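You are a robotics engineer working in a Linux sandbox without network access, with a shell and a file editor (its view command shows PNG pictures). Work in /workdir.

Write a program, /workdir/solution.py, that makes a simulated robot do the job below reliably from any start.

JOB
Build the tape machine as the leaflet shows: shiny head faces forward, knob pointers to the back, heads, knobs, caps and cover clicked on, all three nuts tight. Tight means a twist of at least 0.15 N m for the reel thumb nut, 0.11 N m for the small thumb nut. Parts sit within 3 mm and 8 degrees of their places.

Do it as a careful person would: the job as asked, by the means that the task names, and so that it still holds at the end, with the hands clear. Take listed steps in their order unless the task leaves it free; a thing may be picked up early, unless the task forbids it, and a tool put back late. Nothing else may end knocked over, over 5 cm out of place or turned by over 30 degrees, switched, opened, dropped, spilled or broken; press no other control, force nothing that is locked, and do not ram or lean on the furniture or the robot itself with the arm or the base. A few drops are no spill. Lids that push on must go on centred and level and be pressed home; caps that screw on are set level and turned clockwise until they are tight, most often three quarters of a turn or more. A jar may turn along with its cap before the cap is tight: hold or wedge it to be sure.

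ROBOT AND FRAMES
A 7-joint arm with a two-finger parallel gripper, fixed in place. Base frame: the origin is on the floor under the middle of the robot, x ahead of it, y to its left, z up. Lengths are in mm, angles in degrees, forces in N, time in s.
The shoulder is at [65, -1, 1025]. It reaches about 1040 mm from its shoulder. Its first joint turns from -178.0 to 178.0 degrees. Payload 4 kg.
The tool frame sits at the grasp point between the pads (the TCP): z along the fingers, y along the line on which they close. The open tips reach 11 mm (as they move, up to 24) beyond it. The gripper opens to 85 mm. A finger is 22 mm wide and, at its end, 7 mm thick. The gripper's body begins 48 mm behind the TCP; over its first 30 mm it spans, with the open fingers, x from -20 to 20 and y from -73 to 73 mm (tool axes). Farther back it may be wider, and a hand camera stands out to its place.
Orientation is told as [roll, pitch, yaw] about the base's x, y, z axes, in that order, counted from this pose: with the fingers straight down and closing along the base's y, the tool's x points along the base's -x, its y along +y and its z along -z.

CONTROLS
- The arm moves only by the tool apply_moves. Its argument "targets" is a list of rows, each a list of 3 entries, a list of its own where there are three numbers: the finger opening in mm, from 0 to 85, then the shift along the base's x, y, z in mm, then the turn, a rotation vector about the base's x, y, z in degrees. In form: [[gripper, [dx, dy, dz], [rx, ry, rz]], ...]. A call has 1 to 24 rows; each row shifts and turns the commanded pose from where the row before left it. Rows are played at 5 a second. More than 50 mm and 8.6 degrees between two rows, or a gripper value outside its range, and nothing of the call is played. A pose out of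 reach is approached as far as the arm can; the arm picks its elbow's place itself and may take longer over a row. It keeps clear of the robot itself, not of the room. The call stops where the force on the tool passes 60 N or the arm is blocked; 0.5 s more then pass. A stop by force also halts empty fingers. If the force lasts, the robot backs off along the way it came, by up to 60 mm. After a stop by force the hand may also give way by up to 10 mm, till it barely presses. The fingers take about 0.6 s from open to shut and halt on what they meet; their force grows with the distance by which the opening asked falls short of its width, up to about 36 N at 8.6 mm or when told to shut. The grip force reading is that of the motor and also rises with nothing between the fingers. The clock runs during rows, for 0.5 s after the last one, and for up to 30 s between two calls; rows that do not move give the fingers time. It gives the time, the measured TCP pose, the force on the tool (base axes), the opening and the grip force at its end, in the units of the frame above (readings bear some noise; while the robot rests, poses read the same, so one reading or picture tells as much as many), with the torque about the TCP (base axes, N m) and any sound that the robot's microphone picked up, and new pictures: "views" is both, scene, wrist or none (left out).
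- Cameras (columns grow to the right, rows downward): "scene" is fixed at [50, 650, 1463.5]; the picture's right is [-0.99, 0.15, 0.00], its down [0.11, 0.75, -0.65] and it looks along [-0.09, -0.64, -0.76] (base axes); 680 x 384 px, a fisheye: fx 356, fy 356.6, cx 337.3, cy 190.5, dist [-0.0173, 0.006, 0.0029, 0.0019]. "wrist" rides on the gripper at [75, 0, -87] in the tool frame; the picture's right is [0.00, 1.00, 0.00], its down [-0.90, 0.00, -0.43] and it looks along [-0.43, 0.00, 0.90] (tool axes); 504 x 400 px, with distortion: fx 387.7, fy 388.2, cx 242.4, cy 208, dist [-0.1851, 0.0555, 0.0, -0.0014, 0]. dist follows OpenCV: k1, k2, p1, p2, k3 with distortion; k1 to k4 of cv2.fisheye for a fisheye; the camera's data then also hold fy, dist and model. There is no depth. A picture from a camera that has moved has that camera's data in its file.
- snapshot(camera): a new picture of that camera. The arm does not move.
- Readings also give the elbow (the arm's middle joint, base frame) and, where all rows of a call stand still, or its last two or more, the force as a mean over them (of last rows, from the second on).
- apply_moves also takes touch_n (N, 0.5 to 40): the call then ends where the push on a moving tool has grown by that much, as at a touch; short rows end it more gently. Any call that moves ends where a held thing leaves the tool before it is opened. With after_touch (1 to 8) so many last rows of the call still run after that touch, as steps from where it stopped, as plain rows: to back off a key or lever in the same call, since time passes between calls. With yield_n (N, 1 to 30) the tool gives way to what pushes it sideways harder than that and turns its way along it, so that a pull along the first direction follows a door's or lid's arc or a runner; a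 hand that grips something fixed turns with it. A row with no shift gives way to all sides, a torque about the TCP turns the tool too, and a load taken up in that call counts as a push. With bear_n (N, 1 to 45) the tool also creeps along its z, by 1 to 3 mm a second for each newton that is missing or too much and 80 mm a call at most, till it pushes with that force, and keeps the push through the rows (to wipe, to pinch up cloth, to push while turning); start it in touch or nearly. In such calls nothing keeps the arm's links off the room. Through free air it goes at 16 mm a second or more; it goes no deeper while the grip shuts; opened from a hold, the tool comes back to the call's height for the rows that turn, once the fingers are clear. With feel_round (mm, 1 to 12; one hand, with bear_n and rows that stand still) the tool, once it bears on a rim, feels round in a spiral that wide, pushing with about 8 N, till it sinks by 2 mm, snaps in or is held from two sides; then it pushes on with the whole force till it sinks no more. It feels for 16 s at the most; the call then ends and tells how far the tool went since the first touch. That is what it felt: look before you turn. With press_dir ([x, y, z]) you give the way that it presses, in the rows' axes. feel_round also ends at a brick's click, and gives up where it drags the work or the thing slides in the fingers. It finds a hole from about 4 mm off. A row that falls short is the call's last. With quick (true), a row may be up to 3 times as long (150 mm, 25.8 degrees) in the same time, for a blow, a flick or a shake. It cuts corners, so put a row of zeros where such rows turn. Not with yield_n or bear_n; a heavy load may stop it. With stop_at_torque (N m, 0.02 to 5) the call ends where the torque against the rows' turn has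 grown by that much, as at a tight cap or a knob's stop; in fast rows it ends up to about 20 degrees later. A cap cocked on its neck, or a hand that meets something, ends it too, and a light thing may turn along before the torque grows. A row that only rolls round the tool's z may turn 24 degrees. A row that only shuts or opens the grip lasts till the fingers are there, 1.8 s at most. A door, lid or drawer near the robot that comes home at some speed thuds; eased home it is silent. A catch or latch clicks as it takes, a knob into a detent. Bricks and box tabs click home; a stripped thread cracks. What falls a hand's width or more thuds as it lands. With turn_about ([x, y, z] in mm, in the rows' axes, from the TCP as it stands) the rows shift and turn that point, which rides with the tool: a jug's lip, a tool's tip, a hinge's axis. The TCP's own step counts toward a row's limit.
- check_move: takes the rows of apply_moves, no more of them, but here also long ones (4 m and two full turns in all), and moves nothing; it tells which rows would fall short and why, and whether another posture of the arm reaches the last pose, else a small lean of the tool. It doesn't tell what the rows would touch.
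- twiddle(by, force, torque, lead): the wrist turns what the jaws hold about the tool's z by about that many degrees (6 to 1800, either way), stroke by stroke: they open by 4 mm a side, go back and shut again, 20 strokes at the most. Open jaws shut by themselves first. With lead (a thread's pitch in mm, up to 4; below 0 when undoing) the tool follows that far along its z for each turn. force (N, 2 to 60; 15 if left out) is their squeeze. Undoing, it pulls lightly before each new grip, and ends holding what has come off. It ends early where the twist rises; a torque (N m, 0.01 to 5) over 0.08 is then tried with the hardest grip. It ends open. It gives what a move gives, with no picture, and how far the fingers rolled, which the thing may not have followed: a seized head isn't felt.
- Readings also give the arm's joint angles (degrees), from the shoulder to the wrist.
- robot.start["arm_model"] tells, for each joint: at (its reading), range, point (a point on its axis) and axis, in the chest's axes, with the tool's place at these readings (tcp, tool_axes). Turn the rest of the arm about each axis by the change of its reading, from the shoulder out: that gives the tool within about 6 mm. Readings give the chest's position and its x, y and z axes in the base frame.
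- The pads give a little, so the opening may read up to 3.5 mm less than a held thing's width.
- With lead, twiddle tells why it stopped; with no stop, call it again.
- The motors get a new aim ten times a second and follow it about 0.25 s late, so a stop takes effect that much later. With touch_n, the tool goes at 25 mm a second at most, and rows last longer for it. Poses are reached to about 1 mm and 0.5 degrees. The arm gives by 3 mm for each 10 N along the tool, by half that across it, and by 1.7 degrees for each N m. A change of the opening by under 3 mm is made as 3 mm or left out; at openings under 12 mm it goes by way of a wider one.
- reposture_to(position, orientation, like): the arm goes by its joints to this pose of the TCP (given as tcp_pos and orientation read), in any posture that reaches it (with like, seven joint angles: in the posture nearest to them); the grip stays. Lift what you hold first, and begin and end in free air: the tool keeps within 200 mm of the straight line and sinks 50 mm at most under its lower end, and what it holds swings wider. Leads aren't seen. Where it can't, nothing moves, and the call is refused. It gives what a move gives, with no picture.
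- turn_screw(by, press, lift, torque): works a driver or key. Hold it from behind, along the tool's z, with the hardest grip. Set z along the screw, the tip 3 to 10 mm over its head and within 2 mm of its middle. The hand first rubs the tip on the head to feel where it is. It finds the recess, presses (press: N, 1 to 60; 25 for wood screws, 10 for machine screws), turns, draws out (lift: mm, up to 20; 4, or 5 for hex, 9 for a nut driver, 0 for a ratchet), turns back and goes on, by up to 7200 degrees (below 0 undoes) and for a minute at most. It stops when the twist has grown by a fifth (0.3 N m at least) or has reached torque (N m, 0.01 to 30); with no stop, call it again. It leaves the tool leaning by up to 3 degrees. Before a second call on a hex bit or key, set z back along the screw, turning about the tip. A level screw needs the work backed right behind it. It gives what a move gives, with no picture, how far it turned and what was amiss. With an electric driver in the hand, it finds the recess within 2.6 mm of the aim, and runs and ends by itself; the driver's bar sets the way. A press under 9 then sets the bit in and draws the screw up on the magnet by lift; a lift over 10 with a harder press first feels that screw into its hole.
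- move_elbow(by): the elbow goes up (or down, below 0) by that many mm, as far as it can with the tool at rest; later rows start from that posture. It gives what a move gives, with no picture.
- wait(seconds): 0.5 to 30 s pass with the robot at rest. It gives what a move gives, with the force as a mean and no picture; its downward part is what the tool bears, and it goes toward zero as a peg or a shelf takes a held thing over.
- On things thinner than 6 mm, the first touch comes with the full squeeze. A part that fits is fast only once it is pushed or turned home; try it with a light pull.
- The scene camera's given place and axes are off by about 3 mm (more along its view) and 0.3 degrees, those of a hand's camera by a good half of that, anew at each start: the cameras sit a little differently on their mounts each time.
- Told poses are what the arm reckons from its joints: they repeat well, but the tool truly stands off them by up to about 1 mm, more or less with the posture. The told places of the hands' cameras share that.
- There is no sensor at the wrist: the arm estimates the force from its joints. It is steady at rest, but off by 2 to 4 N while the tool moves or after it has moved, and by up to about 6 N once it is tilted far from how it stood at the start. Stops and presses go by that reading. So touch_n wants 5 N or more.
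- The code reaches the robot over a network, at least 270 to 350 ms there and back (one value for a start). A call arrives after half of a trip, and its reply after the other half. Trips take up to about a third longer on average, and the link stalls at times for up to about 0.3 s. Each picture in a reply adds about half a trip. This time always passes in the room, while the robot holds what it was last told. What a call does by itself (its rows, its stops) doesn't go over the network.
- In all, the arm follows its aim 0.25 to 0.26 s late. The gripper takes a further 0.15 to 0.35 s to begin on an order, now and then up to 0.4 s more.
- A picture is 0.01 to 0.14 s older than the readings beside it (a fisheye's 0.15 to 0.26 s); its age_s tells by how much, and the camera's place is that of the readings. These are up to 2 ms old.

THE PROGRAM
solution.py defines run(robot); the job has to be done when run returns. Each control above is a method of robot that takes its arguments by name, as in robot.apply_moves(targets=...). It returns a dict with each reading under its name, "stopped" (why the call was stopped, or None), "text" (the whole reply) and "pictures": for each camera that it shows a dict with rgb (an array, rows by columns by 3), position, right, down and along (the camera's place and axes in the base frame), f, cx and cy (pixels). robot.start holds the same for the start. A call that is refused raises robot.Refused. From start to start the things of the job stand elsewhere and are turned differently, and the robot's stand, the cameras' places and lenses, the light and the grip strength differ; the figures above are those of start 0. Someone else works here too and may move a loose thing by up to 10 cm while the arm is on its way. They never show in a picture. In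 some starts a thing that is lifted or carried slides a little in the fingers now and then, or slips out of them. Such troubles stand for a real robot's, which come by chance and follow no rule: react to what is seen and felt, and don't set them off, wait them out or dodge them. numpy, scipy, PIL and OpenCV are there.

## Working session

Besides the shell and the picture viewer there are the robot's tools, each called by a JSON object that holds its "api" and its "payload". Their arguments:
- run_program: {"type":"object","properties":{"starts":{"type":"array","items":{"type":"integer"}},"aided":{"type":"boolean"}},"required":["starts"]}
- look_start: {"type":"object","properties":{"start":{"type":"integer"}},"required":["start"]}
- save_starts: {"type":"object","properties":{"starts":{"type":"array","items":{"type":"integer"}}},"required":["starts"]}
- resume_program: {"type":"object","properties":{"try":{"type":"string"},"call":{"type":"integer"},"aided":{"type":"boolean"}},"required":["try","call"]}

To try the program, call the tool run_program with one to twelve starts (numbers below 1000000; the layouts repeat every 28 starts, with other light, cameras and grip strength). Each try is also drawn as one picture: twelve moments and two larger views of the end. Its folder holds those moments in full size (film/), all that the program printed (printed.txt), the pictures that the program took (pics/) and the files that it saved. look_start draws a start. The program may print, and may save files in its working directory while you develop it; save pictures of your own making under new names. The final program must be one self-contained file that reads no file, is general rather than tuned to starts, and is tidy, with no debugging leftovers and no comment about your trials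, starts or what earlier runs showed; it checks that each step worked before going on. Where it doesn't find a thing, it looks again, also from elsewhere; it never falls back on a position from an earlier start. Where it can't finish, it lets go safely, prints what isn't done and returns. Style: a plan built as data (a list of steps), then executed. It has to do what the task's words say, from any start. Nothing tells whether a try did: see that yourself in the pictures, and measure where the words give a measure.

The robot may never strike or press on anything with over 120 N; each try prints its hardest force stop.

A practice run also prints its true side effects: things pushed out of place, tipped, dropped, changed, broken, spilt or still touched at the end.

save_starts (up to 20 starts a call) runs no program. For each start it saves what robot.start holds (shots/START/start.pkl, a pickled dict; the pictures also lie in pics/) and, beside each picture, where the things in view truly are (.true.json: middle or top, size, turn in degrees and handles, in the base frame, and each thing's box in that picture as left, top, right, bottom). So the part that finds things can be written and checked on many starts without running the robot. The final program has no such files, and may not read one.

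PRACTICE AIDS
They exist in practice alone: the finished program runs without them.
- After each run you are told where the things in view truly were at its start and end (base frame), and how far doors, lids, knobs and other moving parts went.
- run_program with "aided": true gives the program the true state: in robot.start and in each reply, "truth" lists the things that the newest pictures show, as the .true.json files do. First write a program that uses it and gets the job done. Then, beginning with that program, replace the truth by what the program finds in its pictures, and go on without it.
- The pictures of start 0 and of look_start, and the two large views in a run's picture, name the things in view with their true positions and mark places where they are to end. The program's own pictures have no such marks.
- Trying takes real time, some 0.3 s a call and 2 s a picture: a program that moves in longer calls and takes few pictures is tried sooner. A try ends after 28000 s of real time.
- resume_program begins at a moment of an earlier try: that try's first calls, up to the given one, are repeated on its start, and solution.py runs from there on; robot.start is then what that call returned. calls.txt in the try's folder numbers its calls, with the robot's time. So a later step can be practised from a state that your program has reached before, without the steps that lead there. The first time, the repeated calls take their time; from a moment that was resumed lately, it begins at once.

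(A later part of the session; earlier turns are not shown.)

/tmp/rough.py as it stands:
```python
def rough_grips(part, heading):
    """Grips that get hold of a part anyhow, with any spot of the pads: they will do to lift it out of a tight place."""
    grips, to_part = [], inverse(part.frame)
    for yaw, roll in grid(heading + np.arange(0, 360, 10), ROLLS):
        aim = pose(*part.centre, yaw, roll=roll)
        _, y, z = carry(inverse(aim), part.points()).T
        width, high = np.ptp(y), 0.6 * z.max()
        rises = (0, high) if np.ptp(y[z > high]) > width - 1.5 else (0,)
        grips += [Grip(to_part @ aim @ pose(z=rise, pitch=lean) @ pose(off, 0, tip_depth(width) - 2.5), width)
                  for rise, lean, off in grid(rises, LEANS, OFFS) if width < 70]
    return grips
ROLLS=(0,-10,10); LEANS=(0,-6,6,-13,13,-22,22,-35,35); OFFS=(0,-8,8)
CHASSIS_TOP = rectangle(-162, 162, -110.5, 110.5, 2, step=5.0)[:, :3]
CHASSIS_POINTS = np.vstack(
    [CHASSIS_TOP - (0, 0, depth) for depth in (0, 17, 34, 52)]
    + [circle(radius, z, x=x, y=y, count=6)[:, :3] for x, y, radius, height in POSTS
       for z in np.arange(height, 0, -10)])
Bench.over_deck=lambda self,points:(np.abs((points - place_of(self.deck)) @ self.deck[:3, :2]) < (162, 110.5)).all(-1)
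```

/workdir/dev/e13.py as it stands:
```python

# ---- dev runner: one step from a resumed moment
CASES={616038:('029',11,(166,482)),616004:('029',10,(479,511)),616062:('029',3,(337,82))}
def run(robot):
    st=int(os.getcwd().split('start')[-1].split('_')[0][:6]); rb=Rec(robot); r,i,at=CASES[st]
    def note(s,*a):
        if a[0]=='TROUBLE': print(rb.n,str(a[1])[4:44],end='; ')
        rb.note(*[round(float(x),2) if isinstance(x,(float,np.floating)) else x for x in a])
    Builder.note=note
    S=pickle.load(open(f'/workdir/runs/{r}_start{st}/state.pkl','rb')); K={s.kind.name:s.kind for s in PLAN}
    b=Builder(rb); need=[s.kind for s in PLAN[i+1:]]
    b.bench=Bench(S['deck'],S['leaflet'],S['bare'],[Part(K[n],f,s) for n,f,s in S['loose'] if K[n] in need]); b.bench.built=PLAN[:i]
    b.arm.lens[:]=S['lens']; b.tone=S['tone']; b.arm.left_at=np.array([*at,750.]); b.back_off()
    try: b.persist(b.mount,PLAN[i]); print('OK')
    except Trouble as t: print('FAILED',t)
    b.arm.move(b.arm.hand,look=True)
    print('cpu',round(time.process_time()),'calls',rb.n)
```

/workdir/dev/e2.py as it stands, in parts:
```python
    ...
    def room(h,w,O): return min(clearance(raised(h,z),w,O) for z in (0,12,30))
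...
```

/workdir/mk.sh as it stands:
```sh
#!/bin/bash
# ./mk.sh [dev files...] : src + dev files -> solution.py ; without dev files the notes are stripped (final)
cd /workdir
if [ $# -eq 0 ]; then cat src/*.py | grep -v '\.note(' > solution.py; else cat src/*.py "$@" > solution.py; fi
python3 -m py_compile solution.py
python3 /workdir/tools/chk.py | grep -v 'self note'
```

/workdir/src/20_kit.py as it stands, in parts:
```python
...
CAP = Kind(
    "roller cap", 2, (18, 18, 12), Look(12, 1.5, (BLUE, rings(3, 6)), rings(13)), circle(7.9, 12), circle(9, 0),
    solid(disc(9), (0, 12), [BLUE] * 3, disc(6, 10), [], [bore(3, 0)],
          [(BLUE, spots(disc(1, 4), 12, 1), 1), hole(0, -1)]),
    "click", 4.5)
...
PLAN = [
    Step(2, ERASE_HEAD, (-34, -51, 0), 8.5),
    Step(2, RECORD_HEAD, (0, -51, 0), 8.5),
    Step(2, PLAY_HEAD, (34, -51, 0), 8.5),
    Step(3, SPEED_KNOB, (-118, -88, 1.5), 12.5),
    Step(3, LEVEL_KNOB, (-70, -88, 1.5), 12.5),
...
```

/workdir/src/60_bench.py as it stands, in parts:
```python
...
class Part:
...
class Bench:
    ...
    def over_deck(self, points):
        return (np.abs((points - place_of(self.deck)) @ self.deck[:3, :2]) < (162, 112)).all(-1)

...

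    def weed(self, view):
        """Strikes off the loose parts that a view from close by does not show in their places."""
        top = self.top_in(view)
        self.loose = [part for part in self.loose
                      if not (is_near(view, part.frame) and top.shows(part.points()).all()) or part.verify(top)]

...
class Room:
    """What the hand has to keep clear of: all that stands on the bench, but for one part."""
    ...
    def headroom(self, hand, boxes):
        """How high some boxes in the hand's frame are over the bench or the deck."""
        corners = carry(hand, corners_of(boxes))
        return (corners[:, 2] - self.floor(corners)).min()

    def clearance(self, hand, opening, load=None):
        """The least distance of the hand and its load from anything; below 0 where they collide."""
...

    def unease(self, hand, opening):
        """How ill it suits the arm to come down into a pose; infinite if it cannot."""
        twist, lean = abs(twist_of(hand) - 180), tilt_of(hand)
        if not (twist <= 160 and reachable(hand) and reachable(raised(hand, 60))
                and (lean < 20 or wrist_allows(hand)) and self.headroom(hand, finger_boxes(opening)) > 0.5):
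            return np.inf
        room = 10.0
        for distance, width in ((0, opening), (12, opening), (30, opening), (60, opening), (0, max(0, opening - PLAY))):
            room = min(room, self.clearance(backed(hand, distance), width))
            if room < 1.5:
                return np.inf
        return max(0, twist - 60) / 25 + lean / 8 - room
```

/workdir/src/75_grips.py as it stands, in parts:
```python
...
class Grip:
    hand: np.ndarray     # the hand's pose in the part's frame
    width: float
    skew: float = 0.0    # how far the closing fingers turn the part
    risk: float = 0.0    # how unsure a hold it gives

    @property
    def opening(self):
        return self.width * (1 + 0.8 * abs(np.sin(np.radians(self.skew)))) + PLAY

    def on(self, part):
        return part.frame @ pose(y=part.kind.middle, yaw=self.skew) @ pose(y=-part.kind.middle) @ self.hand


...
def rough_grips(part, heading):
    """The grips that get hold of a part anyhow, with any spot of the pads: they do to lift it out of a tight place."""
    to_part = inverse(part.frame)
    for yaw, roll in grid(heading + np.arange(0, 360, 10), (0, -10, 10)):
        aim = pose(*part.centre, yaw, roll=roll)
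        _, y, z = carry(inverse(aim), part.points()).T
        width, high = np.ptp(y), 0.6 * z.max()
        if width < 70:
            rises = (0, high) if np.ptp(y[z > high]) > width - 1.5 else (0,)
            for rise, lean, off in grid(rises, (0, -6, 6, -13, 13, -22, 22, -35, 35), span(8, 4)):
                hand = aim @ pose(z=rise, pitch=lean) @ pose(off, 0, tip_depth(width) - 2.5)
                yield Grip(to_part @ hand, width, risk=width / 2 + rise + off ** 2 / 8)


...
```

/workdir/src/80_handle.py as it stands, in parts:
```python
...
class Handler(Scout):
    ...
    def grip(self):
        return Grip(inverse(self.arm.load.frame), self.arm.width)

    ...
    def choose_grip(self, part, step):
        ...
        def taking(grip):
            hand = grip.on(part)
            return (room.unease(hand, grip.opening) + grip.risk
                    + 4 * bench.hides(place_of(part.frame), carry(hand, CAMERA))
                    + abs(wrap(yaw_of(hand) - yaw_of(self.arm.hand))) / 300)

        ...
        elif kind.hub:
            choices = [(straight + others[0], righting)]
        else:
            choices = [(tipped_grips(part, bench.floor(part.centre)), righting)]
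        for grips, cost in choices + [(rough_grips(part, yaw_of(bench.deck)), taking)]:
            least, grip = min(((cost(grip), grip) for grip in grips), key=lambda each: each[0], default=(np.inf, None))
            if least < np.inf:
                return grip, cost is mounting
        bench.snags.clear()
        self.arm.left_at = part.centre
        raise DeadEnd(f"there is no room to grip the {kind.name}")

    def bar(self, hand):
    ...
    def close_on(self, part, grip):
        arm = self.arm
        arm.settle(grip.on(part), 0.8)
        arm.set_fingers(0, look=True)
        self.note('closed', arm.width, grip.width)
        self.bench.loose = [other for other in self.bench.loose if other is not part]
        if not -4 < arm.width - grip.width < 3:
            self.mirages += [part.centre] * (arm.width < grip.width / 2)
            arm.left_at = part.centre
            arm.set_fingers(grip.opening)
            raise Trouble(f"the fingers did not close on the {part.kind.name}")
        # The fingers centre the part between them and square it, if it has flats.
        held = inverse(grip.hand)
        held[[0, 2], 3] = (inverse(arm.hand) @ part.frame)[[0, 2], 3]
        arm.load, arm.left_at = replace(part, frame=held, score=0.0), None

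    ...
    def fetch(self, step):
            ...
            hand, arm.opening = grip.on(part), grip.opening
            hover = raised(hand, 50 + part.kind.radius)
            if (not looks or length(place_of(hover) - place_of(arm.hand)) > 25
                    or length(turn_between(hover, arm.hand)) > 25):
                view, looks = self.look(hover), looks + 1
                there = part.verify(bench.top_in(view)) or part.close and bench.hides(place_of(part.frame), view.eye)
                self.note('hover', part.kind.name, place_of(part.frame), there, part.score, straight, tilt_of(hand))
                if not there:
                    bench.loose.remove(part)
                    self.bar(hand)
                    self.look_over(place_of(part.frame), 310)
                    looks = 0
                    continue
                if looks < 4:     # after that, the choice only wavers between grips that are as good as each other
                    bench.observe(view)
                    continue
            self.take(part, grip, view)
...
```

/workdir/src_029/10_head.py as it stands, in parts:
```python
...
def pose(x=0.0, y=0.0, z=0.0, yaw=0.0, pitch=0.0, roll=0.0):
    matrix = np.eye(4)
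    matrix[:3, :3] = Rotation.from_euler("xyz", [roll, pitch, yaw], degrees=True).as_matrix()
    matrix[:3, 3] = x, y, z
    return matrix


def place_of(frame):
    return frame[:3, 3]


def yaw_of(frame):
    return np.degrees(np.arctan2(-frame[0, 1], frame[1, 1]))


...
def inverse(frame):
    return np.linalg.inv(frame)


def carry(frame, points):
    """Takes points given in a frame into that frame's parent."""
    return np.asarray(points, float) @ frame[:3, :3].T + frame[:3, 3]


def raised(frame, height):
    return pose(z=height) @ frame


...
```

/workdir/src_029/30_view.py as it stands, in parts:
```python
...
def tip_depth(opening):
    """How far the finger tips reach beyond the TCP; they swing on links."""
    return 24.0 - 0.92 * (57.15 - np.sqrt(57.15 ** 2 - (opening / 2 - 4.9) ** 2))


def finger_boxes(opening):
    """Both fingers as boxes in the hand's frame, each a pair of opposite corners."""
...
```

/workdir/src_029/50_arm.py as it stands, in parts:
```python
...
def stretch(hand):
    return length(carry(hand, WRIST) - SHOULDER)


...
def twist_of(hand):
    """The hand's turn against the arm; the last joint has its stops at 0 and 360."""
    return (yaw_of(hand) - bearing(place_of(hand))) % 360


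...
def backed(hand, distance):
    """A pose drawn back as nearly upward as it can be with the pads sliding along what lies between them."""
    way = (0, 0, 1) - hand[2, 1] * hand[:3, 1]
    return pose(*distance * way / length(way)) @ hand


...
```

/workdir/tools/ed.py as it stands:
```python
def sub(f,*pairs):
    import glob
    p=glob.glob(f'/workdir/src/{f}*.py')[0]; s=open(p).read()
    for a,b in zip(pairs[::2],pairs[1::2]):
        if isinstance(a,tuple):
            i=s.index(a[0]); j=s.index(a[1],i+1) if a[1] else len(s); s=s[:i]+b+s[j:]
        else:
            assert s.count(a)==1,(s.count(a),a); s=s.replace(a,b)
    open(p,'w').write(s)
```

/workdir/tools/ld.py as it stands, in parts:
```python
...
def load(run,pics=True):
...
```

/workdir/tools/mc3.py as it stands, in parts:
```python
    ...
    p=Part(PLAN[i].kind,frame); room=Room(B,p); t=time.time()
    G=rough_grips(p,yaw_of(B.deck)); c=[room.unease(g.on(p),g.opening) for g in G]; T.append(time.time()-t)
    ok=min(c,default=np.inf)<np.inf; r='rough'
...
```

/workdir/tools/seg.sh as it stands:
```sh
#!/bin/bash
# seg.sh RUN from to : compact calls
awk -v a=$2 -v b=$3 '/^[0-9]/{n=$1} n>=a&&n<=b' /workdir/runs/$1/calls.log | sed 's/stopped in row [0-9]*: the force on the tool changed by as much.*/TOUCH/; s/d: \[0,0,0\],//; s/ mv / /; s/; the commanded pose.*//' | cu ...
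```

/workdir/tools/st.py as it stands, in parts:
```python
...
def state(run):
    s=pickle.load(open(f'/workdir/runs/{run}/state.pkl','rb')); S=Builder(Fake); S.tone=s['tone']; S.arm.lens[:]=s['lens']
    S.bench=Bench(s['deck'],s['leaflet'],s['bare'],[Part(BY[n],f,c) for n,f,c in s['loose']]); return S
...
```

```bash
cd /workdir; python3 - <<'EOF'
exec(open('/workdir/tools/ed.py').read())
sub('80','''            self.mirages += [part.centre] * (arm.width < grip.width / 2)
''','''            if arm.width < grip.width / 2:
                self.mirages.append(part.centre)
''',
'''        bench.snags.clear()
        self.arm.left_at = part.centre
''','''        bench.snags.clear()
        bench.strike(part)
        self.arm.left_at = part.centre
''',
'''        self.bench.loose = [other for other in self.bench.loose if other is not part]
''','''        self.bench.strike(part)
''',
'bench.loose.remove(part)','bench.strike(part)')
sub('60','''    def weed(self, view):''','''    def strike(self, part):
        self.loose = [other for other in self.loose if other is not part]

    def weed(self, view):''')
EOF
grep -n '\] \* (\|\* (.*[<>].*)' src/*.py | head -20
grep '^##' runs/031_start616004/calls.log | head -5 | cut -c1-150;  grep '^##' runs/030_start616062/calls.log | cut -c1-150; tools/seg.sh 030_start616062 10 16
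cat > /tmp/a.py <<'EOF'
exec(open('/workdir/tools/ld.py').read())
S=pickle.load(open('/workdir/runs/029_start616004/state.pkl','rb')); B=Bench(S['deck'],S['leaflet'],S['bare'],[]); B.built=PLAN[:10]
p=Part(CAP,pose(479,511,740)); room=Room(B,p); print(carry(inverse(B.deck),p.centre))
for lean in range(0,16,2):
  for off in (8,):
    for rise in (0,3.6):
      h=pose(*p.centre,yaw_of(B.deck)+90)@pose(z=rise,pitch=-lean)@pose(-off,0,tip_depth(18)-2.5)
      print(lean,rise,carry(inverse(B.deck),place_of(h)),round(twist_of(h)),round(stretch(h)),round(stretch(raised(h,60))),round(room.headroom(h,finger_boxes(26)),1),[round(room.clearance(backed(h,d),26),1) for d in (0,12,30,60)])
EOF
python3 /tmp/a.py
```

```text
src/20_kit.py:85:    arc[:, :3], arc[:, 3:5] = arc[:, :3] * (8.9, 5.1, 0) + (0, -6.9, 19.5), arc[:, 3:5] * (0.7, 1)
src/30_view.py:138:        along = across[:, ::-1] * (1, -1)
src/40_fallen.py:37:        strength = view.strength(pixels, along[:, ::-1] * (-blur, blur) / (length(along)[:, None] + 1e-9), tints[row])
src/40_fallen.py:81:            size = step * chance.uniform(0.2, 1, (len(parent), 1)) * (np.arange(len(parent)) % brood > 0)[:, None]
src/60_bench.py:212:        return min(headroom, (distances.min(1) - 4.0 * (np.arange(len(boxes)) < len(BODY_BOXES))).min())
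src/75_grips.py:49:        aim[:3, 3] = kind.centre + (0, 0, 0.22 * kind.height * (1 - abs(line[2])) * (1 if up[2] > -0.5 else -1))
## guesses [([479.0, 512.0, 747.0], np.float64(1.18))]
## examined [479.29 511.95 746.5 ] 3.32 1.12
## hover roller cap [478.41 511.15 740.  ] True 0.14 False 6.0
## TROUBLE there is no room to grip the roller cap
## guesses [([524.0, 359.0, 809.0], np.float64(0.19)), ([381.0, 437.0, 845.0], np.float64(0.19))]
## guesses [([337.0, 81.0, 751.0], np.float64(0.64)), ([448.0, -38.0, 809.0], np.float64(0.46)), ([445.0, 5.0, 853.0], np.float64(0.3))]
## examined [338.14  81.01 750.99] 87.8 1.14
## rescue 19.05 337.15 11.65 False
## closed 18.0 22.11
10 t414.8 {d: [-40.9,-14.1,-0.6],g: 85.0,n: 14} -> [325.4,48.0,859.3] [0.0,-7.9,72.2] F[0.5,0.7,-0.8] w85.2 ff0.0 PIC 
## examined [338.14  81.01 750.99] 87.8 1.14
## rescue 19.05 337.15 11.65 False
11 t428.0 {d: [3.0,30.4,35.7],g: 30.1,n: 24} -> [328.6,78.3,894.8] [-6.7,-6.7,-106.5] F[1.1,0.7,-1.3] w30.8 ff0.0 
12 t432.0 {d: [0.1,17.7,-65.0],g: 30.1,n: 15} -> [328.7,96.2,830.0] [-10.1,-6.0,-4.0] F[0.2,-0.6,0.0] w30.4 ff0.1 
13 t433.8 {d: [-0.5,-2.6,-14.8],g: 30.1,n: 1} -> [328.1,93.5,815.2] [-10.0,-6.1,-4.2] F[0.8,-1.1,-1.2] w30.4 ff0.0 
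14 t436.5 {touch_n: 10,d: [-0.5,-7.2,-41.3],g: 30.1,n: 5} -> [327.7,86.6,774.0] [-10.3,-5.6,-4.1] F[0.3,-0.6,-1.7] w30.8 ff0.0 
15 t438.1 {d: [-0.2,-0.8,-3.1],g: 30.1,n: 3} -> [327.7,86.3,771.2] [-10.0,-6.0,-4.2] F[0.1,-0.7,-1.1] w30.4 ff0.0 PIC 
16 t440.3 {g: 0.0,n: 3} -> [327.8,85.9,771.5] [-10.0,-6.0,-4.2] F[1.1,-0.1,-0.5] w18.0 ff38.2 PIC 
## closed 18.0 22.11
[  83.53 -118.77  -52.36]
0 0 [  83.53 -126.77  -30.99] 179 671 678 -16.1 [np.float64(-6.0), np.float64(-2.7), np.float64(5.3), np.float64(6.3)]
0 3.6 [  83.53 -126.77  -27.39] 179 671 679 -12.5 [np.float64(-2.7), np.float64(-2.7), np.float64(5.3), np.float64(8.9)]
2 0 [  83.53 -127.51  -31.29] 179 682 689 -15.7 [np.float64(-4.1), np.float64(-1.3), np.float64(5.5), np.float64(6.3)]
2 3.6 [  83.53 -127.51  -27.69] 179 683 690 -12.1 [np.float64(-1.4), np.float64(-1.4), np.float64(5.4), np.float64(8.9)]
4 0 [  83.53 -128.24  -31.6 ] 179 694 701 -15.4 [np.float64(-1.2), np.float64(0.2), np.float64(5.8), np.float64(6.4)]
4 3.6 [  83.53 -128.24  -28.  ] 179 694 701 -11.8 [np.float64(0.5), np.float64(-0.0), np.float64(5.5), np.float64(9.0)]
6 0 [  83.53 -128.96  -31.95] 179 705 712 -15.2 [np.float64(1.1), np.float64(1.6), np.float64(6.0), np.float64(6.4)]
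6 3.6 [  83.53 -128.96  -28.35] 179 705 712 -11.6 [np.float64(2.5), np.float64(1.3), np.float64(5.6), np.float64(9.0)]
8 0 [  83.53 -129.66  -32.32] 179 716 723 1.3 [np.float64(2.4), np.float64(3.1), np.float64(6.2), np.float64(6.4)]
8 3.6 [  83.53 -129.66  -28.72] 179 717 723 4.9 [np.float64(4.1), np.float64(2.6), np.float64(5.7), np.float64(9.1)]
10 0 [  83.53 -130.36  -32.71] 179 728 734 0.6 [np.float64(3.7), np.float64(4.5), np.float64(6.4), np.float64(6.4)]
10 3.6 [  83.53 -130.36  -29.11] 179 728 734 4.2 [np.float64(5.0), np.float64(3.9), np.float64(5.8), np.float64(9.1)]
12 0 [  83.53 -131.03  -33.12] 179 739 745 -0.0 [np.float64(5.0), np.float64(5.9), np.float64(6.6), np.float64(6.5)]
12 3.6 [  83.53 -131.03  -29.52] 179 739 745 3.6 [np.float64(4.9), np.float64(5.1), np.float64(5.9), np.float64(9.2)]
14 0 [  83.53 -131.7   -33.56] 179 750 755 -0.6 [np.float64(5.6), np.float64(7.0), np.float64(6.8), np.float64(6.5)]
14 3.6 [  83.53 -131.7   -29.96] 179 750 756 3.0 [np.float64(4.8), np.float64(6.2), np.float64(5.9), np.float64(9.3)]
```

```bash
cd /workdir; python3 - <<'EOF'
exec(open('/workdir/tools/ed.py').read())
sub('60','< (162, 112)).all(-1)','< (162, 110.5)).all(-1)',
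'''    def unease(self, hand, opening):
        """How ill it suits the arm to come down into a pose; infinite if it cannot."""''',
'''    def unease(self, hand, opening, margin=1.5):
        """How ill it suits the arm to come down into a pose; infinite if it cannot with some margin all round."""''',
'            if room < 1.5:','            if room < margin:')
sub('75','''    risk: float = 0.0    # how unsure a hold it gives
''','''    risk: float = 0.0    # how unsure a hold it gives
    margin: float = 1.5  # how much room the hand has to have round it
''','risk=width / 2 + rise + off ** 2 / 8)','risk=width / 2 + rise + off ** 2 / 10, margin=0.5)')
sub('80','room.unease(hand, grip.opening) + grip.risk','room.unease(hand, grip.opening, grip.margin) + grip.risk')
EOF
./mk.sh; sed -i 's/G=rough_grips(p,yaw_of(B.deck)); c=\[room.unease(g.on(p),g.opening)/G=list(rough_grips(p,yaw_of(B.deck))); c=[room.unease(g.on(p),g.opening,g.margin)/' tools/mc3.py
(timeout 570 python3 tools/mc3.py 11 > /tmp/o1 & timeout 570 python3 tools/mc3.py 12 > /tmp/o2; wait); cat /tmp/o1 /tmp/o2; ./mk.sh dev/rec.py dev/e13.py
```

```text
none wall speed knob 180 [-149.  123.  -49.] 703 3
none wall roller cap 180 [-173. -100.  -52.] 707 10
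none wall roller cap 180 [-119. -119.  -52.] 689 10
none wall rubber pinch roller 0 [ 104. -126.  -49.] 734 7
none deck roller cap 90 [-49. -75.   9.] 436 10
none wall guide roller 90 [-176.  -59.  -47.] 732 6
none wall reel thumb nut 90 [-136.  126.  -45.] 701 16
none wall guide roller 90 [-178.  -29.  -47.] 643 5
none part erase head 90 [ 90. 144. -49.] 290 0
none wall roller cap 90 [ -28. -122.  -49.] 270 10
none part head cover 0 [-88. 153. -53.] 705 11
none wall speed knob 90 [173.  -3. -47.] 539 3
none part head cover 0 [-230.  258.  -53.] 800 11
[(('deck', 'none'), 1), (('deck', 'rough'), 2), (('part', 'none'), 3), (('wall', 'none'), 9), (('wall', 'rough'), 22)] 1.3036419314307135 7.901442050933838
none wall head cover 0 [  89. -132.  -53.] 383 11
none wall speed knob 90 [-176. -106.  -47.] 749 3
none wall roller cap 0 [173. -96. -52.] 723 9
none wall speed knob 90 [-148.  122.  -47.] 701 3
none wall erase head 90 [ 40. 124. -49.] 310 0
none wall erase head 180 [-130. -127.  -48.] 727 0
none wall head cover 0 [193.  -0. -53.] 542 11
none wall head cover 0 [-181.  -50.  -53.] 476 11
none wall roller cap 0 [-128.  119.  -52.] 690 9
none deck small thumb nut 0 [111. -63.   6.] 404 8
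[(('deck', 'none'), 1), (('deck', 'rough'), 6), (('wall', 'none'), 9), (('wall', 'rough'), 11)] 2.654478841357761 9.890411138534546
```

{"api": "resume_program", "payload": {"try": "029_start616062", "call": 130, "aided": true}}

```text
start 616062: the program ran to its end; ended at 632 s after 79 calls; force stops 0; side effects: none; picture: runs/033_start616062/film.png
truly, at the start (base frame, mm): tape machine chassis middle [462.0, 121.0, 792.0], turned 85.0 degrees; reel platter middle [433.0, 543.0, 745.0], turned 60.0 degrees; full reel middle [522.0, 401.0, 752.0], turned 159.0 degrees; guide roller middle [422.0, 465.0, 749.0], turned 48.0 degrees; reel platter middle [607.0, -147.0, 745.0], turned 10.0 degrees; empty reel middle [630.0, -281.0, 752.0], turned 53.0 degrees; guide roller middle [364.0, -144.0, 749.0], turned -14.0 degrees; rubber pinch roller middle [371.0, -251.0, 749.0], turned -124.0 degrees; reel thumb nut middle [681.0, 118.0, 747.0], turned -17.0 degrees; roller cap middle [530.0, 507.0, 746.0], turned -92.0 degrees; speed knob middle [619.0, 222.0, 749.0], turned -117.0 degrees; reel thumb nut middle [442.0, -147.0, 747.0], turned -2.0 degrees; level knob middle [520.0, -120.0, 749.0], turned 154.0 degrees; erase head middle [268.0, 178.0, 750.0], turned -75.0 degrees; record head middle [623.0, 24.0, 750.0], turned 168.0 degrees; playback head middle [396.0, 378.0, 750.0], turned 42.0 degrees
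truly, at the end (base frame, mm): tape machine chassis middle [462.0, 121.0, 792.0], turned 85.0 degrees; reel platter middle [433.0, 543.0, 745.0], turned 60.0 degrees; full reel middle [522.0, 401.0, 752.0], turned 159.0 degrees; guide roller middle [422.0, 465.0, 749.0], turned 48.0 degrees; reel platter middle [607.0, -147.0, 745.0], turned 10.0 degrees; empty reel middle [630.0, -281.0, 752.0], turned 53.0 degrees; guide roller middle [364.0, -144.0, 749.0], turned -14.0 degrees; rubber pinch roller middle [371.0, -251.0, 749.0], turned -124.0 degrees; reel thumb nut middle [681.0, 118.0, 747.0], turned -17.0 degrees; roller cap middle [530.0, 507.0, 746.0], turned -92.0 degrees; speed knob middle [539.0, -5.0, 809.0], turned 85.0 degrees; reel thumb nut middle [442.0, -147.0, 747.0], turned -2.0 degrees; level knob middle [520.0, -120.0, 749.0], turned 154.0 degrees; erase head middle [512.0, 82.0, 808.0], turned 85.0 degrees; record head middle [515.0, 116.0, 808.0], turned 85.0 degrees; playback head middle [518.0, 149.0, 808.0], turned 85.0 degrees
25 speed knob does not stand on the bench; 47 speed knob does not stand on the bench; OK
cpu 38 calls 79
```

{"api": "resume_program", "payload": {"try": "029_start616004", "call": 348, "aided": true}}

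```text
start 616004: the program ran to its end; ended at 1185 s after 43 calls; force stops 0; side effects: none; picture: runs/034_start616004/film.png
truly, at the start (base frame, mm): tape machine chassis middle [466.0, 366.0, 792.0], turned 140.0 degrees; reel platter middle [457.0, 617.0, 745.0], turned 40.0 degrees; full reel middle [199.0, 640.0, 752.0], turned -89.0 degrees; guide roller middle [269.0, 488.0, 749.0], turned -78.0 degrees; reel platter middle [594.0, 106.0, 745.0], turned 123.0 degrees; empty reel middle [851.0, 148.0, 752.0], turned 36.0 degrees; guide roller middle [518.0, 17.0, 749.0], turned -124.0 degrees; rubber pinch roller middle [674.0, 200.0, 749.0], turned -40.0 degrees; reel thumb nut middle [193.0, 343.0, 747.0], turned 148.0 degrees; roller cap middle [413.0, 202.0, 746.0], turned -76.0 degrees; speed knob middle [192.0, 472.0, 749.0], turned 44.0 degrees; reel thumb nut middle [332.0, 196.0, 747.0], turned -77.0 degrees; roller cap middle [698.0, 61.0, 746.0], turned -180.0 degrees; level knob middle [733.0, 15.0, 749.0], turned 37.0 degrees; erase head middle [221.0, 406.0, 750.0], turned 162.0 degrees; record head middle [569.0, 168.0, 750.0], turned -100.0 degrees
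truly, at the end (base frame, mm): tape machine chassis middle [466.0, 366.0, 792.0], turned 140.0 degrees; reel platter middle [457.0, 617.0, 745.0], turned 40.0 degrees; full reel middle [199.0, 640.0, 752.0], turned -89.0 degrees; guide roller middle [399.0, 469.0, 809.0], turned -158.0 degrees; reel platter middle [594.0, 106.0, 745.0], turned 123.0 degrees; empty reel middle [851.0, 148.0, 752.0], turned 36.0 degrees; guide roller middle [579.0, 317.0, 809.0], turned -155.0 degrees; rubber pinch roller middle [447.0, 489.0, 809.0], turned -11.0 degrees; reel thumb nut middle [193.0, 343.0, 747.0], turned 148.0 degrees; roller cap middle [579.0, 317.0, 825.0], turned -170.0 degrees; speed knob middle [613.0, 358.0, 809.0], turned 139.0 degrees; roller cap middle [399.0, 469.0, 825.0], turned -178.0 degrees; level knob middle [577.0, 388.0, 809.0], turned 140.0 degrees; record head middle [501.0, 407.0, 808.0], turned 140.0 degrees; playback head middle [475.0, 429.0, 808.0], turned 140.0 degrees; small thumb nut middle [447.0, 489.0, 825.0], turned -162.0 degrees
OK
cpu 12 calls 43
```

```bash
cd /workdir; rm -rf src_034; cp -r src src_034; ./mk.sh dev/rec.py dev/e12.py; df -h /workdir | tail -1
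```

```text
NO ATTR A __dict__ 2073
/dev/vda        252G  6.8G   75G   9% /
```

{"api": "run_program", "payload": {"starts": [616065,616068,616071,616074,616077,616080,504061,504064], "aided": true}}

```text
start 616065: the program ran to its end; ended at 2842 s after 796 calls; force stops 0; side effects: none; picture: runs/035_start616065/film.png
truly, at the start (base frame, mm): tape machine chassis middle [507.0, 188.0, 792.0], turned -88.0 degrees; reel platter middle [545.0, 657.0, 745.0], turned -94.0 degrees; full reel middle [590.0, 512.0, 752.0], turned -90.0 degrees; guide roller middle [549.0, 397.0, 749.0], turned 88.0 degrees; reel platter middle [693.0, 122.0, 745.0], turned 84.0 degrees; empty reel middle [693.0, -204.0, 752.0], turned 127.0 degrees; guide roller middle [463.0, -185.0, 749.0], turned -96.0 degrees; rubber pinch roller middle [543.0, -34.0, 749.0], turned -23.0 degrees; reel thumb nut middle [674.0, 367.0, 747.0], turned -33.0 degrees; speed knob middle [667.0, 191.0, 749.0], turned -6.0 degrees; reel thumb nut middle [604.0, -89.0, 747.0], turned 118.0 degrees; roller cap middle [715.0, 62.0, 746.0], turned -116.0 degrees; level knob middle [346.0, 224.0, 749.0], turned 151.0 degrees; erase head middle [696.0, 473.0, 750.0], turned 19.0 degrees; record head middle [523.0, -214.0, 750.0], turned -130.0 degrees; playback head middle [364.0, 315.0, 750.0], turned 2.0 degrees
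truly, at the end (base frame, mm): tape machine chassis middle [507.0, 188.0, 792.0], turned -88.0 degrees; reel platter middle [555.0, 114.0, 805.0], turned -163.0 degrees; full reel middle [549.0, 264.0, 822.0], turned -10.0 degrees; guide roller middle [477.0, 68.0, 809.0], turned 32.0 degrees; empty reel middle [554.0, 114.0, 822.0], turned 129.0 degrees; guide roller middle [468.0, 304.0, 809.0], turned -34.0 degrees; rubber pinch roller middle [429.0, 90.0, 809.0], turned -134.0 degrees; reel thumb nut middle [549.0, 264.0, 841.0], turned -110.0 degrees; roller cap middle [468.0, 304.0, 825.0], turned -98.0 degrees; speed knob middle [415.0, 302.0, 809.0], turned -86.0 degrees; reel thumb nut middle [555.0, 114.0, 841.0], turned -165.0 degrees; roller cap middle [477.0, 68.0, 825.0], turned 174.0 degrees; level knob middle [416.0, 254.0, 809.0], turned -86.0 degrees; erase head middle [452.0, 219.0, 808.0], turned -88.0 degrees; record head middle [454.0, 185.0, 808.0], turned -88.0 degrees; playback head middle [455.0, 151.0, 808.0], turned -88.0 degrees
5 153 s not the guide roller; 11 425 part slipped out of the fingers; The tape machine is built.
cpu 355 calls 796

start 616068: the program ran to its end; ended at 2324 s after 623 calls; force stops 0; side effects: none; picture: runs/035_start616068/film.png
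truly, at the start (base frame, mm): tape machine chassis middle [321.0, 479.0, 792.0], turned -139.0 degrees; reel platter middle [257.0, 668.0, 745.0], turned -28.0 degrees; full reel middle [91.0, 806.0, 752.0], turned 42.0 degrees; guide roller middle [69.0, 545.0, 749.0], turned -124.0 degrees; reel platter middle [516.0, 411.0, 745.0], turned -129.0 degrees; empty reel middle [678.0, 254.0, 752.0], turned -163.0 degrees; guide roller middle [411.0, 215.0, 749.0], turned 13.0 degrees; rubber pinch roller middle [586.0, 42.0, 749.0], turned -57.0 degrees; reel thumb nut middle [115.0, 386.0, 747.0], turned 74.0 degrees; roller cap middle [-34.0, 510.0, 746.0], turned -169.0 degrees; speed knob middle [315.0, 720.0, 749.0], turned 59.0 degrees; reel thumb nut middle [561.0, 132.0, 747.0], turned 80.0 degrees; roller cap middle [481.0, 176.0, 746.0], turned 114.0 degrees; level knob middle [395.0, 270.0, 749.0], turned -160.0 degrees; erase head middle [89.0, 488.0, 750.0], turned -88.0 degrees; record head middle [473.0, 343.0, 750.0], turned -134.0 degrees
truly, at the end (base frame, mm): tape machine chassis middle [321.0, 479.0, 792.0], turned -139.0 degrees; reel platter middle [293.0, 396.0, 805.0], turned -117.0 degrees; full reel middle [408.0, 494.0, 822.0], turned -47.0 degrees; guide roller middle [209.0, 428.0, 809.0], turned -123.0 degrees; empty reel middle [293.0, 395.0, 822.0], turned -93.0 degrees; guide roller middle [388.0, 582.0, 809.0], turned -37.0 degrees; rubber pinch roller middle [197.0, 479.0, 809.0], turned 34.0 degrees; reel thumb nut middle [293.0, 396.0, 841.0], turned 4.0 degrees; roller cap middle [209.0, 429.0, 825.0], turned -99.0 degrees; speed knob middle [353.0, 623.0, 809.0], turned -140.0 degrees; reel thumb nut middle [407.0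, 494.0, 841.0], turned 13.0 degrees; roller cap middle [388.0, 582.0, 825.0], turned 124.0 degrees; level knob middle [317.0, 591.0, 809.0], turned -141.0 degrees; erase head middle [312.0, 542.0, 808.0], turned -140.0 degrees; record head middle [286.0, 520.0, 809.0], turned -139.0 degrees; playback head middle [260.0, 497.0, 808.0], turned -139.0 degrees
14 547 full reel does not sit right; The tape machine is built.
cpu 349 calls 623

start 616071: the program ran to its end; ended at 2578 s after 737 calls; force stops 0; side effects: none; picture: runs/035_start616071/film.png
truly, at the start (base frame, mm): tape machine chassis middle [505.0, 29.0, 792.0], turned -2.0 degrees; reel platter middle [527.0, 212.0, 745.0], turned -36.0 degrees; full reel middle [559.0, 525.0, 752.0], turned 169.0 degrees; guide roller middle [551.0, 431.0, 749.0], turned -97.0 degrees; reel platter middle [362.0, -387.0, 745.0], turned 76.0 degrees; empty reel middle [477.0, -212.0, 752.0], turned -90.0 degrees; guide roller middle [337.0, -200.0, 749.0], turned -97.0 degrees; rubber pinch roller middle [692.0, -155.0, 749.0], turned -101.0 degrees; reel thumb nut middle [482.0, 356.0, 747.0], turned 100.0 degrees; roller cap middle [410.0, 288.0, 746.0], turned 130.0 degrees; speed knob middle [302.0, 143.0, 749.0], turned 169.0 degrees; reel thumb nut middle [307.0, -85.0, 747.0], turned -17.0 degrees; roller cap middle [363.0, -244.0, 746.0], turned -141.0 degrees; level knob middle [285.0, -13.0, 749.0], turned -13.0 degrees; erase head middle [661.0, 306.0, 750.0], turned -136.0 degrees; record head middle [554.0, -122.0, 750.0], turned -144.0 degrees
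truly, at the end (base frame, mm): tape machine chassis middle [505.0, 29.0, 792.0], turned -2.0 degrees; full reel middle [431.0, 77.0, 822.0], turned 165.0 degrees; guide roller middle [621.0, -10.0, 809.0], turned -100.0 degrees; reel platter middle [582.0, 71.0, 805.0], turned 98.0 degrees; empty reel middle [581.0, 71.0, 822.0], turned -92.0 degrees; guide roller middle [386.0, -1.0, 809.0], turned -9.0 degrees; rubber pinch roller middle [596.0, -55.0, 809.0], turned -174.0 degrees; reel thumb nut middle [582.0, 71.0, 841.0], turned -148.0 degrees; roller cap middle [386.0, -1.0, 825.0], turned 177.0 degrees; speed knob middle [383.0, -54.0, 809.0], turned -4.0 degrees; reel thumb nut middle [432.0, 77.0, 841.0], turned -34.0 degrees; roller cap middle [621.0, -11.0, 825.0], turned -143.0 degrees; level knob middle [431.0, -56.0, 809.0], turned -3.0 degrees; small thumb nut middle [595.0, -55.0, 825.0], turned 154.0 degrees; head cover middle [503.0, -23.0, 828.0], turned -2.0 degrees; tape machine leaflet middle [798.0, 164.0, 873.0], turned -93.0 degrees
0 42 erase head has shifted in the fingers; 0 64 erase head has shifted in the fingers; 1 156 record head has shifted in the fingers; 13 541 part slipped out of the fingers; 17 641 part slipped out of the fingers; The tape machine is built.
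cpu 309 calls 737

start 616074: the program ran to its end; ended at 2857 s after 824 calls; force stops 0; side effects: none; picture: runs/035_start616074/film.png
truly, at the start (base frame, mm): tape machine chassis middle [600.0, 115.0, 792.0], turned -91.0 degrees; reel platter middle [815.0, 334.0, 745.0], turned 23.0 degrees; full reel middle [793.0, 534.0, 752.0], turned -58.0 degrees; guide roller middle [677.0, 479.0, 749.0], turned -50.0 degrees; reel platter middle [774.0, -11.0, 745.0], turned -9.0 degrees; empty reel middle [674.0, -314.0, 752.0], turned 2.0 degrees; guide roller middle [699.0, -148.0, 749.0], turned -29.0 degrees; rubber pinch roller middle [539.0, -144.0, 749.0], turned 98.0 degrees; reel thumb nut middle [593.0, 471.0, 747.0], turned 95.0 degrees; roller cap middle [658.0, 316.0, 746.0], turned -27.0 degrees; speed knob middle [446.0, 135.0, 749.0], turned -3.0 degrees; reel thumb nut middle [671.0, -212.0, 747.0], turned 156.0 degrees; roller cap middle [638.0, -100.0, 746.0], turned 106.0 degrees; level knob middle [756.0, 74.0, 749.0], turned 111.0 degrees; erase head middle [790.0, 125.0, 750.0], turned 101.0 degrees; record head middle [456.0, 23.0, 750.0], turned -83.0 degrees
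truly, at the end (base frame, mm): tape machine chassis middle [600.0, 115.0, 792.0], turned -91.0 degrees; reel platter middle [644.0, 39.0, 805.0], turned -31.0 degrees; full reel middle [645.0, 189.0, 822.0], turned -121.0 degrees; guide roller middle [563.0, -2.0, 809.0], turned 17.0 degrees; empty reel middle [643.0, 40.0, 822.0], turned -100.0 degrees; guide roller middle [566.0, 234.0, 809.0], turned -64.0 degrees; rubber pinch roller middle [517.0, 22.0, 809.0], turned 177.0 degrees; reel thumb nut middle [643.0, 39.0, 841.0], turned 30.0 degrees; roller cap middle [563.0, -2.0, 825.0], turned -118.0 degrees; speed knob middle [513.0, 235.0, 809.0], turned -90.0 degrees; reel thumb nut middle [646.0, 189.0, 841.0], turned 72.0 degrees; roller cap middle [566.0, 234.0, 825.0], turned -135.0 degrees; level knob middle [513.0, 187.0, 809.0], turned -90.0 degrees; erase head middle [547.0, 150.0, 808.0], turned -91.0 degrees; playback head middle [545.0, 82.0, 808.0], turned -91.0 degrees; small thumb nut middle [517.0, 22.0, 825.0], turned 165.0 degrees
The tape machine is built.
cpu 384 calls 824

start 616077: the program ran to its end; ended at 1699 s after 496 calls; force stops 0; side effects: none; picture: runs/035_start616077/film.png
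truly, at the start (base frame, mm): tape machine chassis middle [481.0, -22.0, 792.0], turned -90.0 degrees; reel platter middle [527.0, 193.0, 745.0], turned 1.0 degrees; full reel middle [745.0, 249.0, 752.0], turned -67.0 degrees; guide roller middle [305.0, 259.0, 749.0], turned 53.0 degrees; reel platter middle [492.0, -419.0, 745.0], turned -110.0 degrees; empty reel middle [379.0, -390.0, 752.0], turned -171.0 degrees; guide roller middle [378.0, -223.0, 749.0], turned -29.0 degrees; rubber pinch roller middle [608.0, -465.0, 749.0], turned 159.0 degrees; reel thumb nut middle [363.0, 179.0, 747.0], turned 176.0 degrees; roller cap middle [324.0, 116.0, 746.0], turned -72.0 degrees; reel thumb nut middle [366.0, -289.0, 747.0], turned 136.0 degrees; roller cap middle [336.0, -11.0, 746.0], turned -48.0 degrees; level knob middle [613.0, -275.0, 749.0], turned 28.0 degrees; erase head middle [318.0, 185.0, 750.0], turned -123.0 degrees; record head middle [326.0, -77.0, 750.0], turned -66.0 degrees; playback head middle [596.0, 341.0, 750.0], turned -144.0 degrees
truly, at the end (base frame, mm): tape machine chassis middle [481.0, -22.0, 792.0], turned -90.0 degrees; full reel middle [527.0, 52.0, 822.0], turned 150.0 degrees; guide roller middle [446.0, -140.0, 809.0], turned -37.0 degrees; reel platter middle [525.0, -97.0, 805.0], turned -175.0 degrees; empty reel middle [525.0, -98.0, 822.0], turned 148.0 degrees; guide roller middle [447.0, 96.0, 809.0], turned 111.0 degrees; rubber pinch roller middle [399.0, -116.0, 809.0], turned -154.0 degrees; reel thumb nut middle [526.0, 53.0, 841.0], turned 16.0 degrees; roller cap middle [447.0, 96.0, 825.0], turned -72.0 degrees; speed knob middle [394.0, 96.0, 809.0], turned -91.0 degrees; reel thumb nut middle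 [526.0, -97.0, 841.0], turned 110.0 degrees; roller cap middle [445.0, -140.0, 825.0], turned -118.0 degrees; level knob middle [393.0, 48.0, 809.0], turned -90.0 degrees; playback head middle [427.0, -56.0, 808.0], turned -90.0 degrees; small thumb nut middle [400.0, -116.0, 825.0], turned 174.0 degrees; head cover middle [429.0, -22.0, 828.0], turned 90.0 degrees
The tape machine is built.
cpu 119 calls 496

start 616080: the program ran to its end; ended at 1814 s after 537 calls; force stops 0; side effects: none; picture: runs/035_start616080/film.png
truly, at the start (base frame, mm): tape machine chassis middle [385.0, 462.0, 792.0], turned -40.0 degrees; reel platter middle [399.0, 711.0, 745.0], turned -33.0 degrees; full reel middle [50.0, 773.0, 752.0], turned -63.0 degrees; guide roller middle [379.0, 784.0, 749.0], turned 132.0 degrees; reel platter middle [611.0, 109.0, 745.0], turned 129.0 degrees; empty reel middle [692.0, 273.0, 752.0], turned 37.0 degrees; guide roller middle [724.0, 379.0, 749.0], turned -179.0 degrees; rubber pinch roller middle [452.0, 234.0, 749.0], turned 138.0 degrees; reel thumb nut middle [156.0, 546.0, 747.0], turned -88.0 degrees; roller cap middle [307.0, 858.0, 746.0], turned -83.0 degrees; speed knob middle [227.0, 682.0, 749.0], turned -56.0 degrees; reel thumb nut middle [552.0, 247.0, 747.0], turned 139.0 degrees; roller cap middle [626.0, 367.0, 746.0], turned -11.0 degrees; level knob middle [688.0, 137.0, 749.0], turned -122.0 degrees; erase head middle [146.0, 621.0, 750.0], turned 153.0 degrees; record head middle [484.0, 189.0, 750.0], turned -175.0 degrees
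truly, at the end (base frame, mm): tape machine chassis middle [385.0, 462.0, 792.0], turned -40.0 degrees; reel platter middle [472.0, 447.0, 805.0], turned 38.0 degrees; full reel middle [358.0, 545.0, 822.0], turned 13.0 degrees; guide roller middle [453.0, 358.0, 809.0], turned 41.0 degrees; empty reel middle [471.0, 447.0, 822.0], turned 17.0 degrees; guide roller middle [273.0, 511.0, 809.0], turned -99.0 degrees; rubber pinch roller middle [404.0, 339.0, 809.0], turned 128.0 degrees; reel thumb nut middle [357.0, 544.0, 841.0], turned 42.0 degrees; roller cap middle [453.0, 358.0, 825.0], turned -167.0 degrees; speed knob middle [238.0, 471.0, 809.0], turned -41.0 degrees; reel thumb nut middle [472.0, 447.0, 841.0], turned 83.0 degrees; roller cap middle [273.0, 511.0, 825.0], turned 112.0 degrees; level knob middle [275.0, 440.0, 809.0], turned -39.0 degrees; erase head middle [325.0, 443.0, 808.0], turned -40.0 degrees; playback head middle [377.0, 399.0, 808.0], turned -41.0 degrees; small thumb nut middle [404.0, 339.0, 825.0], turned -116.0 degrees
The tape machine is built.
cpu 129 calls 537

start 504061: the program ran to its end; ended at 2726 s after 763 calls; force stops 0; side effects: none; picture: runs/035_start504061/film.png
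truly, at the start (base frame, mm): tape machine chassis middle [453.0, -29.0, 792.0], turned -88.0 degrees; reel platter middle [511.0, 209.0, 745.0], turned -179.0 degrees; full reel middle [578.0, 345.0, 752.0], turned -59.0 degrees; guide roller middle [612.0, 171.0, 749.0], turned 19.0 degrees; reel platter middle [382.0, -269.0, 745.0], turned 75.0 degrees; empty reel middle [621.0, -376.0, 752.0], turned 16.0 degrees; guide roller middle [670.0, -57.0, 749.0], turned -148.0 degrees; rubber pinch roller middle [276.0, -20.0, 749.0], turned -136.0 degrees; reel thumb nut middle [433.0, 215.0, 747.0], turned 98.0 degrees; roller cap middle [340.0, 309.0, 746.0], turned 101.0 degrees; speed knob middle [408.0, 286.0, 749.0], turned 178.0 degrees; reel thumb nut middle [409.0, -380.0, 747.0], turned -69.0 degrees; roller cap middle [424.0, -498.0, 746.0], turned -24.0 degrees; level knob middle [688.0, -207.0, 749.0], turned -97.0 degrees; erase head middle [625.0, 91.0, 750.0], turned -90.0 degrees; record head middle [311.0, -246.0, 750.0], turned -71.0 degrees
truly, at the end (base frame, mm): tape machine chassis middle [453.0, -29.0, 792.0], turned -88.0 degrees; reel platter middle [500.0, -103.0, 805.0], turned -173.0 degrees; full reel middle [496.0, 46.0, 822.0], turned -137.0 degrees; guide roller middle [422.0, -148.0, 809.0], turned -72.0 degrees; empty reel middle [500.0, -103.0, 822.0], turned -71.0 degrees; guide roller middle [415.0, 88.0, 809.0], turned 143.0 degrees; rubber pinch roller middle [375.0, -126.0, 809.0], turned -31.0 degrees; reel thumb nut middle [500.0, -103.0, 841.0], turned 44.0 degrees; roller cap middle [421.0, -148.0, 825.0], turned -21.0 degrees; speed knob middle [362.0, 86.0, 809.0], turned -90.0 degrees; reel thumb nut middle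 [496.0, 47.0, 841.0], turned 32.0 degrees; roller cap middle [415.0, 88.0, 825.0], turned 96.0 degrees; level knob middle [363.0, 38.0, 809.0], turned -88.0 degrees; erase head middle [399.0, 3.0, 808.0], turned -88.0 degrees; record head middle [400.0, -31.0, 808.0], turned -88.0 degrees; playback head middle [401.0, -65.0, 808.0], turned -88.0 degrees
1 63 record head has shifted in the fingers; 4 181 part slipped out of the fingers; 5 268 s not the guide roller; 13 593 reel platter has shifted in the fingers; 14 628 part slipped out of the fingers; 14 660 part slipped out of the fingers; 16 707 part slipped out of the fingers; The tape machine is built.
cpu 399 calls 763

start 504064: the program ran to its end; ended at 2592 s after 734 calls; force stops 0; side effects: none; picture: runs/035_start504064/film.png
truly, at the start (base frame, mm): tape machine chassis middle [414.0, 371.0, 792.0], turned -45.0 degrees; reel platter middle [229.0, 529.0, 745.0], turned 16.0 degrees; full reel middle [560.0, 481.0, 752.0], turned -42.0 degrees; guide roller middle [276.0, 584.0, 749.0], turned -136.0 degrees; reel platter middle [647.0, 15.0, 745.0], turned -43.0 degrees; empty reel middle [701.0, 201.0, 752.0], turned 48.0 degrees; guide roller middle [553.0, 207.0, 749.0], turned -100.0 degrees; rubber pinch roller middle [471.0, 121.0, 749.0], turned 60.0 degrees; reel thumb nut middle [151.0, 379.0, 747.0], turned -174.0 degrees; roller cap middle [478.0, 526.0, 746.0], turned 162.0 degrees; speed knob middle [160.0, 461.0, 749.0], turned -53.0 degrees; reel thumb nut middle [617.0, 270.0, 747.0], turned 139.0 degrees; roller cap middle [610.0, 94.0, 746.0], turned -105.0 degrees; level knob middle [407.0, 163.0, 749.0], turned 106.0 degrees; erase head middle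 [329.0, 228.0, 750.0], turned 131.0 degrees; record head middle [683.0, 402.0, 750.0], turned -122.0 degrees
truly, at the end (base frame, mm): tape machine chassis middle [414.0, 371.0, 792.0], turned -45.0 degrees; reel platter middle [498.0, 350.0, 805.0], turned -8.0 degrees; full reel middle [392.0, 456.0, 822.0], turned -87.0 degrees; guide roller middle [306.0, 430.0, 809.0], turned -31.0 degrees; empty reel middle [498.0, 350.0, 822.0], turned 9.0 degrees; guide roller middle [472.0, 263.0, 809.0], turned -66.0 degrees; rubber pinch roller middle [423.0, 247.0, 809.0], turned 135.0 degrees; reel thumb nut middle [498.0, 350.0, 841.0], turned 36.0 degrees; roller cap middle [305.0, 430.0, 825.0], turned 126.0 degrees; speed knob middle [268.0, 393.0, 809.0], turned -44.0 degrees; reel thumb nut middle [392.0, 456.0, 841.0], turned 50.0 degrees; roller cap middle [472.0, 263.0, 825.0], turned -131.0 degrees; level knob middle [302.0, 359.0, 809.0], turned -45.0 degrees; record head middle [376.0, 334.0, 808.0], turned -44.0 degrees; playback head middle [400.0, 310.0, 808.0], turned -45.0 degrees; small thumb nut middle [423.0, 248.0, 825.0], turned 128.0 degrees
5 266 s not the guide roller; 6 320 guide roller has shifted in the fingers; The tape machine is built.
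cpu 388 calls 734
```

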